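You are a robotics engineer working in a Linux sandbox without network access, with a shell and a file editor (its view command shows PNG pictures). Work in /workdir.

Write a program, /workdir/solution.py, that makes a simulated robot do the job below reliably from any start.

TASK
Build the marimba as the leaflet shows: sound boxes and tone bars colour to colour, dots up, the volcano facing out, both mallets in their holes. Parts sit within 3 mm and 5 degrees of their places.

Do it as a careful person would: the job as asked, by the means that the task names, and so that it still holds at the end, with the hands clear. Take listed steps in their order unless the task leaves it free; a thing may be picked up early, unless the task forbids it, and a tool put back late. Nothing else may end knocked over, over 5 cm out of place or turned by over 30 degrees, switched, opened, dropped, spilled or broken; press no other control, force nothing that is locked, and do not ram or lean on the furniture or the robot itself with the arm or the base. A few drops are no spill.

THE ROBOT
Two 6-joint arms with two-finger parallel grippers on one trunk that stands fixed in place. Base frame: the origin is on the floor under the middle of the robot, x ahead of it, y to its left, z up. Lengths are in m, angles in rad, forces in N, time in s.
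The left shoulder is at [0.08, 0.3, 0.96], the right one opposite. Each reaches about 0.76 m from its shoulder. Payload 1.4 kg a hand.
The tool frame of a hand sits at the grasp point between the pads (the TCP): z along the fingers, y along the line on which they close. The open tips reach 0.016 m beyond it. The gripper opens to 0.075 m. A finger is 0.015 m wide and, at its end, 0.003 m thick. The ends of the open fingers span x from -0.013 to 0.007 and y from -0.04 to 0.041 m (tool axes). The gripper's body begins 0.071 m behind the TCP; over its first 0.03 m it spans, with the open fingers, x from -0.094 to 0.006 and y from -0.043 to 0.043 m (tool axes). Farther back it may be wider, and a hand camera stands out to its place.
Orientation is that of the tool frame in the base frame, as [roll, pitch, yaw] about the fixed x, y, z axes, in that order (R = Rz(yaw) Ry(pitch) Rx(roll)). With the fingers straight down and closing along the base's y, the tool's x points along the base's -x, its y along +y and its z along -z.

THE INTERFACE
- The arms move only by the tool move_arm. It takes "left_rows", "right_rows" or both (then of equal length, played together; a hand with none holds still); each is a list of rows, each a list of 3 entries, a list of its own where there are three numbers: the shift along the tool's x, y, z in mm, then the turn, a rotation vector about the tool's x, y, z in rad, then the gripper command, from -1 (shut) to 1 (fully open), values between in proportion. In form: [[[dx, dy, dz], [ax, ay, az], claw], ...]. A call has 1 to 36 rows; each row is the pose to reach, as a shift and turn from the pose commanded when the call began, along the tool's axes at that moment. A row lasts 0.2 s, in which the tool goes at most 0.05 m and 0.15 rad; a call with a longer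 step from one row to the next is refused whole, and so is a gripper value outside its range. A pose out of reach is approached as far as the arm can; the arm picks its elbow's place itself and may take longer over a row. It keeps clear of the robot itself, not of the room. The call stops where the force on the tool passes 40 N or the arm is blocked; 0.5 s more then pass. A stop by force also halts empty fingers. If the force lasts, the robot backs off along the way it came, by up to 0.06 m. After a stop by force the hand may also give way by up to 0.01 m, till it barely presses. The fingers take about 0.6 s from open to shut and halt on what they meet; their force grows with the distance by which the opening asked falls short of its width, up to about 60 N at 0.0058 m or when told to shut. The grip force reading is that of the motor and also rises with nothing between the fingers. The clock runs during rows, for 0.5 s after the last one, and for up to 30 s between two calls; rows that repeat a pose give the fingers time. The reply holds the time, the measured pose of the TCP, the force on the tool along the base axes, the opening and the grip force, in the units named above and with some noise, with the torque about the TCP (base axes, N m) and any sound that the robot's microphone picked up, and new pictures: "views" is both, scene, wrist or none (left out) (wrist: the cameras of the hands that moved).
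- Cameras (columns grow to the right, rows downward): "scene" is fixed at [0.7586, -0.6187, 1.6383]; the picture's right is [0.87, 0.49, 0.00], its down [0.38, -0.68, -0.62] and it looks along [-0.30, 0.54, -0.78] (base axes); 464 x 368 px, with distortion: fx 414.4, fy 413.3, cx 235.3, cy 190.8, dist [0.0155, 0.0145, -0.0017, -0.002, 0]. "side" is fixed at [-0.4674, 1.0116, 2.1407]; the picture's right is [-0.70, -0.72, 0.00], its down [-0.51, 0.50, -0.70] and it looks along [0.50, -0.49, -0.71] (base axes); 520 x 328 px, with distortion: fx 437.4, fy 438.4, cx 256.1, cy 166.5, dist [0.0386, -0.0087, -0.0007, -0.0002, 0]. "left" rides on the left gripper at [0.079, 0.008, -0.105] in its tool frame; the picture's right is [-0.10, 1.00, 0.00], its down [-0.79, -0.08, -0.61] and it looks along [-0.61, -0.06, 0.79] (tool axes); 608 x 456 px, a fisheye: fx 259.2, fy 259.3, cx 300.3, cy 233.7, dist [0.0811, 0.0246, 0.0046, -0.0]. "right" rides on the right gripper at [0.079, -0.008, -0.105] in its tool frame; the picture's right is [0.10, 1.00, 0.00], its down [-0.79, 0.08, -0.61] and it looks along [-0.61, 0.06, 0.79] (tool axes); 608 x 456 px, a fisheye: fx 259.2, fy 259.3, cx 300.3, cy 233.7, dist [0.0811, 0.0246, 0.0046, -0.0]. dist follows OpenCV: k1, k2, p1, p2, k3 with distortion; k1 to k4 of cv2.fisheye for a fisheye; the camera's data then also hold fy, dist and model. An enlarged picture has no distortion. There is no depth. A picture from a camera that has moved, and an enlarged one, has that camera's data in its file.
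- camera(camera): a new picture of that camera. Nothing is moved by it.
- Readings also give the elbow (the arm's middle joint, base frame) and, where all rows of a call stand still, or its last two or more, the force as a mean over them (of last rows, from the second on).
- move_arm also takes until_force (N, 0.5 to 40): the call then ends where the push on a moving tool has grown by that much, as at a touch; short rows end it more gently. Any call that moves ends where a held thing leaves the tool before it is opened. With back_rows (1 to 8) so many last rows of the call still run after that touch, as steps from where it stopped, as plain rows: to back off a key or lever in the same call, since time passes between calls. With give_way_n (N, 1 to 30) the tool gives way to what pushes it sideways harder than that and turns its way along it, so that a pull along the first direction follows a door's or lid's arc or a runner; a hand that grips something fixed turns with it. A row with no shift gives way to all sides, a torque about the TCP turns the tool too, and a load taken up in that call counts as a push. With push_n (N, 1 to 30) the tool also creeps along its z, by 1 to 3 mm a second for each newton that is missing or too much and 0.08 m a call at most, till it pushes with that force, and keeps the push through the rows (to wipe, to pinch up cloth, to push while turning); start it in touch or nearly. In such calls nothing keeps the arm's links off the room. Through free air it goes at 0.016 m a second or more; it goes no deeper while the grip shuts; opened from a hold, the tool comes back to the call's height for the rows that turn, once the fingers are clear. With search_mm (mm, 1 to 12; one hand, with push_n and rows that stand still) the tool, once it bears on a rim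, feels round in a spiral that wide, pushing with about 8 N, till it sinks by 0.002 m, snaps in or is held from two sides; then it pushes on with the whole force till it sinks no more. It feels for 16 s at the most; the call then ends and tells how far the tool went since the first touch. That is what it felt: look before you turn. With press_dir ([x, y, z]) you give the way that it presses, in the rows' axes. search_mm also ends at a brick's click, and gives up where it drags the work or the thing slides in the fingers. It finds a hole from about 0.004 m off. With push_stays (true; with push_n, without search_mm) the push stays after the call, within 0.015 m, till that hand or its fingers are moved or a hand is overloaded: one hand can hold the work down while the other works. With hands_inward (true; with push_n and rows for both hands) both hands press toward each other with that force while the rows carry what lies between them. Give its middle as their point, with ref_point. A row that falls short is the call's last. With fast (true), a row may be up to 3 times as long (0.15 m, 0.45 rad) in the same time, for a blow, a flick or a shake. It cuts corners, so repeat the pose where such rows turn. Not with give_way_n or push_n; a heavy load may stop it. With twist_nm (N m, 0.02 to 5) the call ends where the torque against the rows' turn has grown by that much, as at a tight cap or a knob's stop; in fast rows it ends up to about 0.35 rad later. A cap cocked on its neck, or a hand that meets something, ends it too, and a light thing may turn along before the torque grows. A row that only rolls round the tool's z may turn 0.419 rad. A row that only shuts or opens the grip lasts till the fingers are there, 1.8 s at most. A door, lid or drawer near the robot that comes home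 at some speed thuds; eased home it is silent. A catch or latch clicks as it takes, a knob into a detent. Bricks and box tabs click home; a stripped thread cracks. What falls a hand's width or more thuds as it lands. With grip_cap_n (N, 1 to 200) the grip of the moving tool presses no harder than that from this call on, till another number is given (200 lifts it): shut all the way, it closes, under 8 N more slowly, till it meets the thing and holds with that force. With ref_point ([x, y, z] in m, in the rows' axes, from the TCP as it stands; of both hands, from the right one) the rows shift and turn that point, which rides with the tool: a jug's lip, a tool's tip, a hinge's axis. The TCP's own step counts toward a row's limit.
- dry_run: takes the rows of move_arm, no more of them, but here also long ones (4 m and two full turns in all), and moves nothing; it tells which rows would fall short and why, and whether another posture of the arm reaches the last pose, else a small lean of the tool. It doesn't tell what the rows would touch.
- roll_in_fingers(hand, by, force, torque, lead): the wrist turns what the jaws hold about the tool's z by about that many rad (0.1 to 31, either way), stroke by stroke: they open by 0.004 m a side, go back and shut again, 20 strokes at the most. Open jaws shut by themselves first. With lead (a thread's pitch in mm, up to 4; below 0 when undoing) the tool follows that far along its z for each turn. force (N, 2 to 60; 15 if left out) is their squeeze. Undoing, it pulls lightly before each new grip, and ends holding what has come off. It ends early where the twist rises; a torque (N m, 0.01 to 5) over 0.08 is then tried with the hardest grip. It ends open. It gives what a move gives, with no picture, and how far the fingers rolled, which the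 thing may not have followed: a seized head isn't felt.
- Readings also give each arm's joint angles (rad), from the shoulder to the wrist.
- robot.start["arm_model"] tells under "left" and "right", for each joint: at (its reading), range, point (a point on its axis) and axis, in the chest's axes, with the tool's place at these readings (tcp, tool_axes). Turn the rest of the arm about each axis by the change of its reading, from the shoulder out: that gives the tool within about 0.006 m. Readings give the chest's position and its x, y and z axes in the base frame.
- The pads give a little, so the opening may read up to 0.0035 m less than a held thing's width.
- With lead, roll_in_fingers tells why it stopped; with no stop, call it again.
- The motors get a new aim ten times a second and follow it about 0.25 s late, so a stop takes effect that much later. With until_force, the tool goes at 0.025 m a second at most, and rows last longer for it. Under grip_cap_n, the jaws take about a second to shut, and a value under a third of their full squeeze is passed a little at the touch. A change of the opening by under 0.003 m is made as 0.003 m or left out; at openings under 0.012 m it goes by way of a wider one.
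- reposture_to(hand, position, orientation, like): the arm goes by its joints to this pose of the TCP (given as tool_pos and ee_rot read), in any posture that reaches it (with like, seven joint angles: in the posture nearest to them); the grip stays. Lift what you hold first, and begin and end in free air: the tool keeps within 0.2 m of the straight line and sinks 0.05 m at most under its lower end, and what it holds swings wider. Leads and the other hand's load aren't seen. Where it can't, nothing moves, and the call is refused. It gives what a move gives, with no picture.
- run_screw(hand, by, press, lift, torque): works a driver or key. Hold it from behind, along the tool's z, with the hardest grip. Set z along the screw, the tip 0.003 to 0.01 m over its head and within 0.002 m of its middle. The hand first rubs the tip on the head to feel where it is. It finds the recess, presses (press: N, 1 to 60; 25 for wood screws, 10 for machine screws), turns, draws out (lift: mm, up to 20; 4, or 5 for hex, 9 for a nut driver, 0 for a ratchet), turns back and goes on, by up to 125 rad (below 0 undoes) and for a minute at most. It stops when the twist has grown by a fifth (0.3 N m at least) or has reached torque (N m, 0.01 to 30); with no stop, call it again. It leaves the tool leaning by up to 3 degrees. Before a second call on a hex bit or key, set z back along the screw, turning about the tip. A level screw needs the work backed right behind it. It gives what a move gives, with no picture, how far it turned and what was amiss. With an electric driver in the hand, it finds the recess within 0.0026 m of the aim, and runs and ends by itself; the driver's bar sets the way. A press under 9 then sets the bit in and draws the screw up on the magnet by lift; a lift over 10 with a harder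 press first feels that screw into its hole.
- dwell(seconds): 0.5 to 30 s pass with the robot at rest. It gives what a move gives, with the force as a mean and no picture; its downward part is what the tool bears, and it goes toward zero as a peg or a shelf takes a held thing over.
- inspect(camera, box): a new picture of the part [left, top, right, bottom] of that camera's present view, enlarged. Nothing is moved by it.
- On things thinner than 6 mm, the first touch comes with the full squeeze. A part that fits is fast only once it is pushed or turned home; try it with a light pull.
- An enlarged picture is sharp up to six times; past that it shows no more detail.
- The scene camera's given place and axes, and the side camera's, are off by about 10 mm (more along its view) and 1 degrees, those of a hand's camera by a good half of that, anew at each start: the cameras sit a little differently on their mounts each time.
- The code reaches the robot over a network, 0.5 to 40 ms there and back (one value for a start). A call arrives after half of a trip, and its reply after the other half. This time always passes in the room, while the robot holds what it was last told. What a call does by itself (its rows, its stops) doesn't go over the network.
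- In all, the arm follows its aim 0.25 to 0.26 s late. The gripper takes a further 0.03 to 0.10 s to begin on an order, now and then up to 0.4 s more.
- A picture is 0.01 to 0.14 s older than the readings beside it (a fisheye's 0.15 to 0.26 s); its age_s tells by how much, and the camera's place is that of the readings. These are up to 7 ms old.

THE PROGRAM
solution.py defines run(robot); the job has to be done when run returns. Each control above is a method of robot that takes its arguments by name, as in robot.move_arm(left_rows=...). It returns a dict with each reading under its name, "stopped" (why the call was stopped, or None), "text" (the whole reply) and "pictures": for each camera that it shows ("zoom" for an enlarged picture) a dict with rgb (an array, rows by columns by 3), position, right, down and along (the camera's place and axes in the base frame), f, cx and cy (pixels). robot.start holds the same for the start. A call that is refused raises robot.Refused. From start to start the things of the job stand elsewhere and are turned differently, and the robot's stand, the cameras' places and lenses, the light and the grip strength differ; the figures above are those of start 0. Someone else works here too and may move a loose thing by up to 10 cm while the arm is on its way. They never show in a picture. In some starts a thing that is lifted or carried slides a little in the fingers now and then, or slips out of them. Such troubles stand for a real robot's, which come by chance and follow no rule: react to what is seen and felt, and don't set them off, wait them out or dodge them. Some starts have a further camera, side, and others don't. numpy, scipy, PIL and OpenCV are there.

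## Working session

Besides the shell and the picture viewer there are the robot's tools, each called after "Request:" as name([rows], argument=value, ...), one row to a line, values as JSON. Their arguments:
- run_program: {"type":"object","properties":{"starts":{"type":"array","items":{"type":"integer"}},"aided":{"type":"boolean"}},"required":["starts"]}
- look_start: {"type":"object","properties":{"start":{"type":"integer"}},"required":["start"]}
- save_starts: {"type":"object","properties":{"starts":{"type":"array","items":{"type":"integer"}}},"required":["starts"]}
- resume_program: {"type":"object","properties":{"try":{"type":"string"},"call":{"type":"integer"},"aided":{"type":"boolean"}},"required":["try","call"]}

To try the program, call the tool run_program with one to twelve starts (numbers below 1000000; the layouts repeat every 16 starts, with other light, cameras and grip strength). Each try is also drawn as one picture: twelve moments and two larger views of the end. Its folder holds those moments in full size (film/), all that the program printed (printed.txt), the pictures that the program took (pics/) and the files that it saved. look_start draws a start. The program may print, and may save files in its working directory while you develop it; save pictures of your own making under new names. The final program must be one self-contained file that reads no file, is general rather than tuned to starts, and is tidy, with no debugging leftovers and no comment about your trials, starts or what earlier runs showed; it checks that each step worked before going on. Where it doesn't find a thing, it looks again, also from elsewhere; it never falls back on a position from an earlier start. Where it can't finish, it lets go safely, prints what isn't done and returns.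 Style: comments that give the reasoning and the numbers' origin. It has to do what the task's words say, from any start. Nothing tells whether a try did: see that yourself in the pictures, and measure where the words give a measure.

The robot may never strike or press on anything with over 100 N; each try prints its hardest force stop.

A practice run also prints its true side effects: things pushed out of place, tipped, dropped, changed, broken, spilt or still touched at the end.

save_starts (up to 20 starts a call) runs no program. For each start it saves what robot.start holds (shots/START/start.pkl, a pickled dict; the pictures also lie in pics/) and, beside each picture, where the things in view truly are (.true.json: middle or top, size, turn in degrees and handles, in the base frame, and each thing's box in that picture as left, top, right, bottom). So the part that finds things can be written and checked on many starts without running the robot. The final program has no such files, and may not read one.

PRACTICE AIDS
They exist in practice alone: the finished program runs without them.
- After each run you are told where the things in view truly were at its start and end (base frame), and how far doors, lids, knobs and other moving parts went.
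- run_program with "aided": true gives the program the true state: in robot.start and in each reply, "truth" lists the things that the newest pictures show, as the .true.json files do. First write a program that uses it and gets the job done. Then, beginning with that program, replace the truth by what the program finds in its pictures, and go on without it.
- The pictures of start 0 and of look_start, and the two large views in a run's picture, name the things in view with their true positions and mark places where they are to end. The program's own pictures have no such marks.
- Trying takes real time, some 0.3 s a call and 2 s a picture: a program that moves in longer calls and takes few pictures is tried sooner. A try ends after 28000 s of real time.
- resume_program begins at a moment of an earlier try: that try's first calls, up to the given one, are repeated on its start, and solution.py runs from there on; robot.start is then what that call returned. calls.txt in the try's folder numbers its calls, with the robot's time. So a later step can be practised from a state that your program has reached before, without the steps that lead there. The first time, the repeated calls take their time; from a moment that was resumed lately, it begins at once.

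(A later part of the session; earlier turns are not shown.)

View /workdir/v/a.png

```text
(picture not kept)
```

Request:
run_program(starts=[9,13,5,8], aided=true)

```text
start 9: the program ran to its end; ended at 6 s after 35 calls; force stops 0; side effects: none; picture: runs/005_start9/film.png
truly, at the start (base frame, m): marimba frame middle [0.518, -0.041, 0.82], turned -90.0 degrees; red sound box middle [0.403, -0.202, 0.754], turned 82.0 degrees; red dotted tone bar middle [0.487, 0.316, 0.746], turned 0.0 degrees; orange sound box middle [0.245, -0.026, 0.754], turned -86.0 degrees; orange dotted tone bar middle [0.427, -0.386, 0.746], turned -4.0 degrees; yellow sound box middle [0.539, -0.494, 0.754], turned -95.0 degrees; yellow dotted tone bar middle [0.289, 0.332, 0.746], turned -5.0 degrees; green sound box middle [0.263, -0.182, 0.754], turned 88.0 degrees; green dotted tone bar middle [0.358, -0.381, 0.746], turned 3.0 degrees; teal sound box middle [0.412, 0.011, 0.754], turned 135.0 degrees; teal dotted tone bar middle [0.435, 0.35, 0.746], turned -3.0 degrees; blue sound box middle [0.642, -0.128, 0.754], turned -61.0 degrees; blue dotted tone bar middle [0.572, -0.345, 0.746], turned -51.0 degrees; purple sound box middle [0.266, 0.193, 0.754], turned 100.0 degrees; purple dotted tone bar middle [0.299, -0.376, 0.746], turned -3.0 degrees; pink sound box middle [0.386, 0.163, 0.754], turned 82.0 degrees
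truly, at the end (base frame, m): marimba frame middle [0.518, -0.041, 0.82], turned -90.0 degrees; red sound box middle [0.403, -0.202, 0.754], turned 82.0 degrees; red dotted tone bar middle [0.487, 0.316, 0.746], turned 0.0 degrees; orange sound box middle [0.245, -0.026, 0.754], turned -86.0 degrees; orange dotted tone bar middle [0.427, -0.386, 0.746], turned -4.0 degrees; yellow sound box middle [0.539, -0.494, 0.754], turned -95.0 degrees; yellow dotted tone bar middle [0.289, 0.332, 0.746], turned -5.0 degrees; green sound box middle [0.263, -0.182, 0.754], turned 88.0 degrees; green dotted tone bar middle [0.358, -0.381, 0.746], turned 3.0 degrees; teal sound box middle [0.412, 0.011, 0.754], turned 135.0 degrees; teal dotted tone bar middle [0.435, 0.35, 0.746], turned -3.0 degrees; blue sound box middle [0.642, -0.128, 0.754], turned -61.0 degrees; blue dotted tone bar middle [0.572, -0.345, 0.746], turned -51.0 degrees; purple sound box middle [0.266, 0.193, 0.754], turned 100.0 degrees; purple dotted tone bar middle [0.299, -0.376, 0.746], turned -3.0 degrees; pink sound box middle [0.386, 0.163, 0.754], turned 82.0 degrees
27, 520, 3) ['marimba frame', 'red sound box', 'red dotted tone bar', 'orange sound box', 'orange dotted tone bar', 'yellow sound box', 'yellow dotted tone bar', 'green sound box', 'green dotted tone bar', 'teal sound box', 'teal dotted tone bar', 'blue sound box', 'blue dotted tone bar', 'purple sound box', 'purple dotted tone bar', 'pink sound box'] 26.689984560012817
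side 6.00 times; it has an f, cx and cy of its own (327, 520, 3) ['marimba frame', 'red sound box', 'red dotted tone bar', 'orange sound box', 'orange dotted tone bar', 'yellow sound box', 'yellow dotted tone bar', 'green sound box', 'green dotted tone bar', 'teal sound box', 'teal dotted tone bar', 'blue sound box', 'blue dotted tone bar', 'purple sound box', 'purple dotted tone bar', 'pink sound box'] 27.56118893623352
side 5.98 times; it has an f, cx and cy of its own (327, 520, 3) ['marimba frame', 'red sound box', 'red dotted tone bar', 'orange sound box', 'orange dotted tone bar', 'yellow sound box', 'yellow dotted tone bar', 'green sound box', 'green dotted tone bar', 'teal sound box', 'teal dotted tone bar', 'blue sound box', 'blue dotted tone bar', 'purple sound box', 'purple dotted tone bar', 'pink sound box'] 28.289217948913574
side 6.02 times; it has an f, cx and cy of its own (327, 520, 3) ['marimba frame', 'red sound box', 'red dotted tone bar', 'orange sound box', 'orange dotted tone bar', 'yellow sound box', 'yellow dotted tone bar', 'green sound box', 'green dotted tone bar', 'teal sound box', 'teal dotted tone bar', 'blue sound box', 'blue dotted tone bar', 'purple sound box', 'purple dotted tone bar', 'pink sound box'] 29.14851951599121
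side 6.05 times; it has an f, cx and cy of its own (327, 520, 3) ['marimba frame', 'red sound box', 'red dotted tone bar', 'orange sound box', 'orange dotted tone bar', 'yellow sound box', 'yellow dotted tone bar', 'green sound box', 'green dotted tone bar', 'teal sound box', 'teal dotted tone bar', 'blue sound box', 'blue dotted tone bar', 'purple sound box', 'purple dotted tone bar', 'pink sound box'] 30.054613828659058
side 6.02 times; it has an f, cx and cy of its own (327, 520, 3) ['marimba frame', 'red sound box', 'red dotted tone bar', 'orange sound box', 'orange dotted tone bar', 'yellow sound box', 'yellow dotted tone bar', 'green sound box', 'green dotted tone bar', 'teal sound box', 'teal dotted tone bar', 'blue sound box', 'blue dotted tone bar', 'purple sound box', 'purple dotted tone bar', 'pink sound box'] 30.86820101737976

start 13: the program ran to its end; ended at 5 s after 36 calls; force stops 0; side effects: none; picture: runs/005_start13/film.png
truly, at the start (base frame, m): marimba frame middle [0.618, 0.009, 0.82], turned -90.0 degrees; red sound box middle [0.425, -0.065, 0.808], turned -90.0 degrees; red dotted tone bar middle [0.621, 0.376, 0.746], turned -4.0 degrees; orange sound box middle [0.364, -0.047, 0.758], turned 7.0 degrees; orange dotted tone bar middle [0.537, -0.408, 0.746], turned 0.0 degrees; yellow sound box middle [0.425, -0.165, 0.801], turned -90.0 degrees; yellow dotted tone bar middle [0.399, 0.409, 0.746], turned -178.0 degrees; green sound box middle [0.542, 0.3, 0.754], turned -127.0 degrees; green dotted tone bar middle [0.472, -0.392, 0.746], turned 8.0 degrees; teal sound box middle [0.482, -0.235, 0.758], turned 168.0 degrees; teal dotted tone bar middle [0.56, 0.457, 0.746], turned -172.0 degrees; blue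 sound box middle [0.487, 0.004, 0.754], turned 90.0 degrees; blue dotted tone bar middle [0.661, -0.456, 0.746], turned -162.0 degrees; purple sound box middle [0.776, 0.086, 0.754], turned -89.0 degrees; purple dotted tone bar middle [0.39, -0.355, 0.746], turned 170.0 degrees; pink sound box middle [0.499, -0.095, 0.754], turned -51.0 degrees
truly, at the end (base frame, m): marimba frame middle [0.618, 0.009, 0.82], turned -90.0 degrees; red sound box middle [0.425, -0.065, 0.808], turned -90.0 degrees; red dotted tone bar middle [0.621, 0.376, 0.746], turned -4.0 degrees; orange sound box middle [0.364, -0.047, 0.758], turned 7.0 degrees; orange dotted tone bar middle [0.537, -0.408, 0.746], turned 0.0 degrees; yellow sound box middle [0.425, -0.165, 0.801], turned -90.0 degrees; yellow dotted tone bar middle [0.399, 0.409, 0.746], turned -178.0 degrees; green sound box middle [0.542, 0.3, 0.754], turned -127.0 degrees; green dotted tone bar middle [0.472, -0.392, 0.746], turned 8.0 degrees; teal sound box middle [0.482, -0.235, 0.758], turned 168.0 degrees; teal dotted tone bar middle [0.56, 0.457, 0.746], turned -172.0 degrees; blue sound box middle [0.487, 0.004, 0.754], turned 90.0 degrees; blue dotted tone bar middle [0.661, -0.456, 0.746], turned -162.0 degrees; purple sound box middle [0.776, 0.086, 0.754], turned -89.0 degrees; purple dotted tone bar middle [0.39, -0.355, 0.746], turned 170.0 degrees; pink sound box middle [0.499, -0.095, 0.754], turned -51.0 degrees
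27, 520, 3) ['marimba frame', 'red sound box', 'red dotted tone bar', 'orange sound box', 'orange dotted tone bar', 'yellow sound box', 'yellow dotted tone bar', 'green sound box', 'green dotted tone bar', 'teal sound box', 'teal dotted tone bar', 'blue sound box', 'blue dotted tone bar', 'purple sound box', 'purple dotted tone bar', 'pink sound box'] 28.119887351989746
side 5.97 times; it has an f, cx and cy of its own (327, 520, 3) ['marimba frame', 'red sound box', 'red dotted tone bar', 'orange sound box', 'orange dotted tone bar', 'yellow sound box', 'yellow dotted tone bar', 'green sound box', 'green dotted tone bar', 'teal sound box', 'teal dotted tone bar', 'blue sound box', 'blue dotted tone bar', 'purple sound box', 'purple dotted tone bar', 'pink sound box'] 29.25869131088257
side 5.97 times; it has an f, cx and cy of its own (327, 520, 3) ['marimba frame', 'red sound box', 'red dotted tone bar', 'orange sound box', 'orange dotted tone bar', 'yellow sound box', 'yellow dotted tone bar', 'green sound box', 'green dotted tone bar', 'teal sound box', 'teal dotted tone bar', 'blue sound box', 'blue dotted tone bar', 'purple sound box', 'purple dotted tone bar', 'pink sound box'] 30.26256561279297
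side 5.98 times; it has an f, cx and cy of its own (327, 520, 3) ['marimba frame', 'red sound box', 'red dotted tone bar', 'orange sound box', 'orange dotted tone bar', 'yellow sound box', 'yellow dotted tone bar', 'green sound box', 'green dotted tone bar', 'teal sound box', 'teal dotted tone bar', 'blue sound box', 'blue dotted tone bar', 'purple sound box', 'purple dotted tone bar', 'pink sound box'] 31.163023710250854
side 5.97 times; it has an f, cx and cy of its own (327, 520, 3) ['marimba frame', 'red sound box', 'red dotted tone bar', 'orange sound box', 'orange dotted tone bar', 'yellow sound box', 'yellow dotted tone bar', 'green sound box', 'green dotted tone bar', 'teal sound box', 'teal dotted tone bar', 'blue sound box', 'blue dotted tone bar', 'purple sound box', 'purple dotted tone bar', 'pink sound box'] 32.133206844329834
side 5.97 times; it has an f, cx and cy of its own (327, 520, 3) ['marimba frame', 'red sound box', 'red dotted tone bar', 'orange sound box', 'orange dotted tone bar', 'yellow sound box', 'yellow dotted tone bar', 'green sound box', 'green dotted tone bar', 'teal sound box', 'teal dotted tone bar', 'blue sound box', 'blue dotted tone bar', 'purple sound box', 'purple dotted tone bar', 'pink sound box'] 33.15243864059448

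start 5: the program ran to its end; ended at 6 s after 39 calls; force stops 0; side effects: none; picture: runs/005_start5/film.png
truly, at the start (base frame, m): marimba frame middle [0.487, 0.074, 0.82], turned -91.0 degrees; red sound box middle [0.275, -0.015, 0.808], turned -90.0 degrees; red dotted tone bar middle [0.455, 0.443, 0.746], turned 4.0 degrees; orange sound box middle [0.359, 0.101, 0.773], turned -154.0 degrees; orange dotted tone bar middle [0.432, -0.324, 0.746], turned 7.0 degrees; yellow sound box middle [0.193, -0.02, 0.768], turned 83.0 degrees; yellow dotted tone bar middle [0.26, 0.446, 0.746], turned -4.0 degrees; green sound box middle [0.275, 0.235, 0.797], turned -90.0 degrees; green dotted tone bar middle [0.338, -0.395, 0.746], turned -26.0 degrees; teal sound box middle [0.205, 0.058, 0.754], turned -96.0 degrees; teal dotted tone bar middle [0.391, 0.453, 0.746], turned -3.0 degrees; blue sound box middle [0.333, -0.224, 0.754], turned 50.0 degrees; blue dotted tone bar middle [0.535, -0.318, 0.746], turned -164.0 degrees; purple sound box middle [0.342, 0.154, 0.754], turned 83.0 degrees; purple dotted tone bar middle [0.235, -0.272, 0.746], turned -10.0 degrees; pink sound box middle [0.215, 0.234, 0.754], turned -124.0 degrees
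truly, at the end (base frame, m): marimba frame middle [0.487, 0.074, 0.82], turned -91.0 degrees; red sound box middle [0.275, -0.015, 0.808], turned -90.0 degrees; red dotted tone bar middle [0.455, 0.443, 0.746], turned 4.0 degrees; orange sound box middle [0.359, 0.101, 0.773], turned -154.0 degrees; orange dotted tone bar middle [0.432, -0.324, 0.746], turned 7.0 degrees; yellow sound box middle [0.193, -0.02, 0.768], turned 83.0 degrees; yellow dotted tone bar middle [0.26, 0.446, 0.746], turned -4.0 degrees; green sound box middle [0.275, 0.235, 0.797], turned -90.0 degrees; green dotted tone bar middle [0.338, -0.395, 0.746], turned -26.0 degrees; teal sound box middle [0.205, 0.058, 0.754], turned -96.0 degrees; teal dotted tone bar middle [0.391, 0.453, 0.746], turned -3.0 degrees; blue sound box middle [0.333, -0.224, 0.754], turned 50.0 degrees; blue dotted tone bar middle [0.535, -0.318, 0.746], turned -164.0 degrees; purple sound box middle [0.342, 0.154, 0.754], turned 83.0 degrees; purple dotted tone bar middle [0.235, -0.272, 0.746], turned -10.0 degrees; pink sound box middle [0.215, 0.234, 0.754], turned -124.0 degrees
(327, 520, 3) ['marimba frame', 'red sound box', 'red dotted tone bar', 'orange sound box', 'orange dotted tone bar', 'yellow sound box', 'yellow dotted tone bar', 'green sound box', 'green dotted tone bar', 'teal sound box', 'teal dotted tone bar', 'blue sound box', 'blue dotted tone bar', 'purple sound box', 'purple dotted tone bar', 'pink sound box'] 27.750592947006226
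side 5.97 times; it has an f, cx and cy of its own (327, 520, 3) ['marimba frame', 'red sound box', 'red dotted tone bar', 'orange sound box', 'orange dotted tone bar', 'yellow sound box', 'yellow dotted tone bar', 'green sound box', 'green dotted tone bar', 'teal sound box', 'teal dotted tone bar', 'blue sound box', 'blue dotted tone bar', 'purple sound box', 'purple dotted tone bar', 'pink sound box'] 28.743863582611084
side 5.97 times; it has an f, cx and cy of its own (327, 520, 3) ['marimba frame', 'red sound box', 'red dotted tone bar', 'orange sound box', 'orange dotted tone bar', 'yellow sound box', 'yellow dotted tone bar', 'green sound box', 'green dotted tone bar', 'teal sound box', 'teal dotted tone bar', 'blue sound box', 'blue dotted tone bar', 'purple sound box', 'purple dotted tone bar', 'pink sound box'] 29.48528218269348
side 6.01 times; it has an f, cx and cy of its own (327, 520, 3) ['marimba frame', 'red sound box', 'red dotted tone bar', 'orange sound box', 'orange dotted tone bar', 'yellow sound box', 'yellow dotted tone bar', 'green sound box', 'green dotted tone bar', 'teal sound box', 'teal dotted tone bar', 'blue sound box', 'blue dotted tone bar', 'purple sound box', 'purple dotted tone bar', 'pink sound box'] 30.11442470550537
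side 5.98 times; it has an f, cx and cy of its own (327, 520, 3) ['marimba frame', 'red sound box', 'red dotted tone bar', 'orange sound box', 'orange dotted tone bar', 'yellow sound box', 'yellow dotted tone bar', 'green sound box', 'green dotted tone bar', 'teal sound box', 'teal dotted tone bar', 'blue sound box', 'blue dotted tone bar', 'purple sound box', 'purple dotted tone bar', 'pink sound box'] 30.9198579788208
side 5.98 times; it has an f, cx and cy of its own (327, 520, 3) ['marimba frame', 'red sound box', 'red dotted tone bar', 'orange sound box', 'orange dotted tone bar', 'yellow sound box', 'yellow dotted tone bar', 'green sound box', 'green dotted tone bar', 'teal sound box', 'teal dotted tone bar', 'blue sound box', 'blue dotted tone bar', 'purple sound box', 'purple dotted tone bar', 'pink sound box'] 31.80205988883972

start 8: the program ran to its end; ended at 6 s after 36 calls; force stops 0; side effects: none; picture: runs/005_start8/film.png
truly, at the start (base frame, m): marimba frame middle [0.468, 0.059, 0.82], turned -90.0 degrees; red sound box middle [0.222, -0.228, 0.754], turned -29.0 degrees; red dotted tone bar middle [0.438, 0.443, 0.746], turned 8.0 degrees; orange sound box middle [0.339, 0.289, 0.754], turned -90.0 degrees; orange dotted tone bar middle [0.376, -0.333, 0.746], turned 5.0 degrees; yellow sound box middle [0.275, -0.115, 0.801], turned -90.0 degrees; yellow dotted tone bar middle [0.207, 0.319, 0.746], turned 1.0 degrees; green sound box middle [0.346, 0.175, 0.754], turned -96.0 degrees; green dotted tone bar middle [0.321, -0.31, 0.746], turned 0.0 degrees; teal sound box middle [0.275, 0.085, 0.794], turned -90.0 degrees; teal dotted tone bar middle [0.309, 0.497, 0.746], turned 67.0 degrees; blue sound box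 middle [0.337, -0.177, 0.754], turned -109.0 degrees; blue dotted tone bar middle [0.528, -0.352, 0.746], turned -46.0 degrees; purple sound box middle [0.638, 0.15, 0.754], turned -81.0 degrees; purple dotted tone bar middle [0.259, -0.368, 0.746], turned -172.0 degrees; pink sound box middle [0.275, 0.035, 0.783], turned -90.0 degrees
truly, at the end (base frame, m): marimba frame middle [0.468, 0.059, 0.82], turned -90.0 degrees; red sound box middle [0.222, -0.228, 0.754], turned -29.0 degrees; red dotted tone bar middle [0.438, 0.443, 0.746], turned 8.0 degrees; orange sound box middle [0.339, 0.289, 0.754], turned -90.0 degrees; orange dotted tone bar middle [0.376, -0.333, 0.746], turned 5.0 degrees; yellow sound box middle [0.275, -0.115, 0.801], turned -90.0 degrees; yellow dotted tone bar middle [0.207, 0.319, 0.746], turned 1.0 degrees; green sound box middle [0.346, 0.175, 0.754], turned -96.0 degrees; green dotted tone bar middle [0.321, -0.31, 0.746], turned 0.0 degrees; teal sound box middle [0.275, 0.085, 0.794], turned -90.0 degrees; teal dotted tone bar middle [0.309, 0.497, 0.746], turned 67.0 degrees; blue sound box middle [0.337, -0.177, 0.754], turned -109.0 degrees; blue dotted tone bar middle [0.528, -0.352, 0.746], turned -46.0 degrees; purple sound box middle [0.638, 0.15, 0.754], turned -81.0 degrees; purple dotted tone bar middle [0.259, -0.368, 0.746], turned -172.0 degrees; pink sound box middle [0.275, 0.035, 0.783], turned -90.0 degrees
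7, 520, 3) ['marimba frame', 'red sound box', 'red dotted tone bar', 'orange sound box', 'orange dotted tone bar', 'yellow sound box', 'yellow dotted tone bar', 'green sound box', 'green dotted tone bar', 'teal sound box', 'teal dotted tone bar', 'blue sound box', 'blue dotted tone bar', 'purple sound box', 'purple dotted tone bar', 'pink sound box'] 25.89310646057129
side 5.99 times; it has an f, cx and cy of its own (327, 520, 3) ['marimba frame', 'red sound box', 'red dotted tone bar', 'orange sound box', 'orange dotted tone bar', 'yellow sound box', 'yellow dotted tone bar', 'green sound box', 'green dotted tone bar', 'teal sound box', 'teal dotted tone bar', 'blue sound box', 'blue dotted tone bar', 'purple sound box', 'purple dotted tone bar', 'pink sound box'] 26.660671710968018
side 5.97 times; it has an f, cx and cy of its own (327, 520, 3) ['marimba frame', 'red sound box', 'red dotted tone bar', 'orange sound box', 'orange dotted tone bar', 'yellow sound box', 'yellow dotted tone bar', 'green sound box', 'green dotted tone bar', 'teal sound box', 'teal dotted tone bar', 'blue sound box', 'blue dotted tone bar', 'purple sound box', 'purple dotted tone bar', 'pink sound box'] 27.515947580337524
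side 5.97 times; it has an f, cx and cy of its own (327, 520, 3) ['marimba frame', 'red sound box', 'red dotted tone bar', 'orange sound box', 'orange dotted tone bar', 'yellow sound box', 'yellow dotted tone bar', 'green sound box', 'green dotted tone bar', 'teal sound box', 'teal dotted tone bar', 'blue sound box', 'blue dotted tone bar', 'purple sound box', 'purple dotted tone bar', 'pink sound box'] 28.358870029449463
side 5.97 times; it has an f, cx and cy of its own (327, 520, 3) ['marimba frame', 'red sound box', 'red dotted tone bar', 'orange sound box', 'orange dotted tone bar', 'yellow sound box', 'yellow dotted tone bar', 'green sound box', 'green dotted tone bar', 'teal sound box', 'teal dotted tone bar', 'blue sound box', 'blue dotted tone bar', 'purple sound box', 'purple dotted tone bar', 'pink sound box'] 29.264363050460815
side 5.97 times; it has an f, cx and cy of its own (327, 520, 3) ['marimba frame', 'red sound box', 'red dotted tone bar', 'orange sound box', 'orange dotted tone bar', 'yellow sound box', 'yellow dotted tone bar', 'green sound box', 'green dotted tone bar', 'teal sound box', 'teal dotted tone bar', 'blue sound box', 'blue dotted tone bar', 'purple sound box', 'purple dotted tone bar', 'pink sound box'] 30.25938844680786
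```

```bash
cd /workdir; ls runs; head -c 3000 runs/*_start13/printed.txt | tail -c 2200; tail -3 runs/*_start13/printed.txt
```

```text
002_start1
003_start9
004_start0
005_start13
005_start5
005_start8
005_start9
]
left_ee_rot: [3.122, 0.075, -1.829]
left_force: [-0.1, 2.2, 1.8]
left_moment: [0.0, 0.11, 0.09]
left_width: 0.075
left_grip_force: 0.0
left_joint angles: [-1.299, 0.021, 0.0, 1.59, 1.456, 1.59, 0.014]
left_elbow: [0.067, 0.3249, 1.2238]
right_tool_pos: [0.1283, -0.5385, 1.0321]
right_ee_rot: [3.136, 0.082, 1.834]
right_force: [2.7, -5.3, 3.1]
right_moment: [0.05, -0.06, -0.02]
right_width: 0.075
right_grip_force: 0.1
right_joint angles: [-1.297, 0.021, 0.0, 1.587, 1.452, 1.566, 0.01]
right_elbow: [0.067, -0.3238, 1.2241]
chest position: [0.0, -0.0001, 0.9601]
chest axes: [[1.0, -0.0001, 0.0], [0.0001, 1.0, 0.0], [0.0, 0.0, 1.0]] [ 0.12548663 -0.53588954  1.03350335] [3.14159265 0.09159265 1.84159265]
scene 5.81 times; it has an f, cx and cy of its own (374, 464, 3) ['marimba frame', 'red sound box', 'red dotted tone bar', 'orange sound box', 'orange dotted tone bar', 'yellow sound box', 'yellow dotted tone bar', 'green sound box', 'green dotted tone bar', 'teal sound box', 'teal dotted tone bar', 'blue sound box', 'blue dotted tone bar', 'purple sound box', 'purple dotted tone bar', 'pink sound box'] 1.5196831226348877
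scene 5.73 times; it has an f, cx and cy of its own (374, 464, 3) ['marimba frame', 'red sound box', 'red dotted tone bar', 'orange sound box', 'orange dotted tone bar', 'yellow sound box', 'yellow dotted tone bar', 'green sound box', 'green dotted tone bar', 'teal sound box', 'teal dotted tone bar', 'blue sound box', 'blue dotted tone bar', 'purple sound box', 'purple dotted tone bar', 'pink sound box'] 2.8925840854644775
scene 5.80 times; it has an f, cx and cy of its own (374, 464, 3) ['marimba frame', 'red sound box', 'red dotted tone bar', 'orange sound box', 'orange dotted tone bar', 'yellow sound box', 'yellow dotted tone bar', 'green sound box', 'green dotted tone bar', 'teal sound box', 'teal dotted tone bar', 'blue sound box', 'blue dotted tone bar', 'purple sound box', 'purple dotted tone bar', 'pink sound box'] 3.943132162094116
scene 5.74 times; it has an f, cx and cy of its own (374, 464, 3) ['marimba frame', 'red sound box', 'red dotted tone bar', 'orange sound box', 'orange dotted tone bar', 'yellow sound box', 'yellow dotted tonside 5.98 times; it has an f, cx and cy of its own (327, 520, 3) ['marimba frame', 'red sound box', 'red dotted tone bar', 'orange sound box', 'orange dotted tone bar', 'yellow sound box', 'yellow dotted tone bar', 'green sound box', 'green dotted tone bar', 'teal sound box', 'teal dotted tone bar', 'blue sound box', 'blue dotted tone bar', 'purple sound box', 'purple dotted tone bar', 'pink sound box'] 31.163023710250854
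side 5.97 times; it has an f, cx and cy of its own (327, 520, 3) ['marimba frame', 'red sound box', 'red dotted tone bar', 'orange sound box', 'orange dotted tone bar', 'yellow sound box', 'yellow dotted tone bar', 'green sound box', 'green dotted tone bar', 'teal sound box', 'teal dotted tone bar', 'blue sound box', 'blue dotted tone bar', 'purple sound box', 'purple dotted tone bar', 'pink sound box'] 32.133206844329834
side 5.97 times; it has an f, cx and cy of its own (327, 520, 3) ['marimba frame', 'red sound box', 'red dotted tone bar', 'orange sound box', 'orange dotted tone bar', 'yellow sound box', 'yellow dotted tone bar', 'green sound box', 'green dotted tone bar', 'teal sound box', 'teal dotted tone bar', 'blue sound box', 'blue dotted tone bar', 'purple sound box', 'purple dotted tone bar', 'pink sound box'] 33.15243864059448
```

```bash
cd /workdir; cat > dev/stitch.py <<'E'
import json,glob,cv2,numpy as np,pickle,sys
def load(f):
    j=json.load(open(f[:-4]+'.json'));j['rgb']=cv2.imread(f)[:,:,::-1].copy();return j
def stitch(tiles):
    f=np.median([t['f'] for t in tiles])
    lo=np.min([[(-.5-t['cx'])/t['f'],(-.5-t['cy'])/t['f']] for t in tiles],0)*f
    hi=np.max([[(t['rgb'].shape[1]-t['cx'])/t['f'],(t['rgb'].shape[0]-t['cy'])/t['f']] for t in tiles],0)*f
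    W,H=np.ceil(hi-lo).astype(int);acc=np.zeros((H,W,3),np.float32);wt=np.zeros((H,W),np.float32)
    for t in tiles:
        k=f/t['f'];M=np.array([[k,0,-lo[0]-k*t['cx']],[0,k,-lo[1]-k*t['cy']]])
        h,w=t['rgb'].shape[:2];m=np.minimum.outer(np.minimum(np.arange(h),np.arange(h)[::-1]),np.minimum(np.arange(w),np.arange(w)[::-1])).astype(np.float32)
        m=cv2.warpAffine(m,M,(W,H));acc+=cv2.warpAffine(t['rgb'].astype(np.float32),M,(W,H),flags=cv2.INTER_CUBIC)*m[...,None];wt+=m
    o=dict(tiles[0]);o.update(f=f,cx=-lo[0],cy=-lo[1],rgb=np.clip(acc/np.maximum(wt,1e-6)[...,None],0,255).astype(np.uint8));return o
if __name__=='__main__':
  for d in sys.argv[1:]:
    T=[load(f) for f in sorted(glob.glob(d+'/pics/*zoom.png'))]
    G={}
    for t in T: G.setdefault(tuple(np.round(t['position'],2)),[]).append(t)
    for k,g in enumerate(G.values()):
        o=stitch(g);n=f"v/m{d.split('start')[-1]}_{k}";cv2.imwrite(n+'.png',o['rgb'][:,:,::-1]);json.dump({a:b for a,b in o.items() if a!='rgb'},open(n+'.json','w'));print(n,o['rgb'].shape,o['position'],o['f'])
E
python3 dev/stitch.py runs/005_start*; ls runs/005_start9
```

```text
v/m13_0 (1593, 1372, 3) [0.7801, 0.7821, 1.5914] 1983.5500000000002
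v/m13_1 (917, 1153, 3) [-0.3928, -1.0417, 2.0874] 2612.1
v/m5_0 (1489, 1685, 3) [-0.3571, 0.7305, 1.8383] 2665.65
v/m5_1 (1223, 1238, 3) [0.0109, -0.9125, 1.8379] 2570.1
v/m8_0 (1228, 949, 3) [0.468, -0.6682, 1.6216] 1939.9499999999998
v/m8_1 (1245, 1492, 3) [-0.2459, -0.7563, 1.8197] 2617.3
v/m9_0 (1302, 1346, 3) [0.1391, -0.7685, 1.5822] 2023.0
v/m9_1 (1513, 1417, 3) [0.681, 0.6825, 1.5323] 1827.9
calls.txt
film
film.png
log.pkl
pics
printed.txt
solution.py
```

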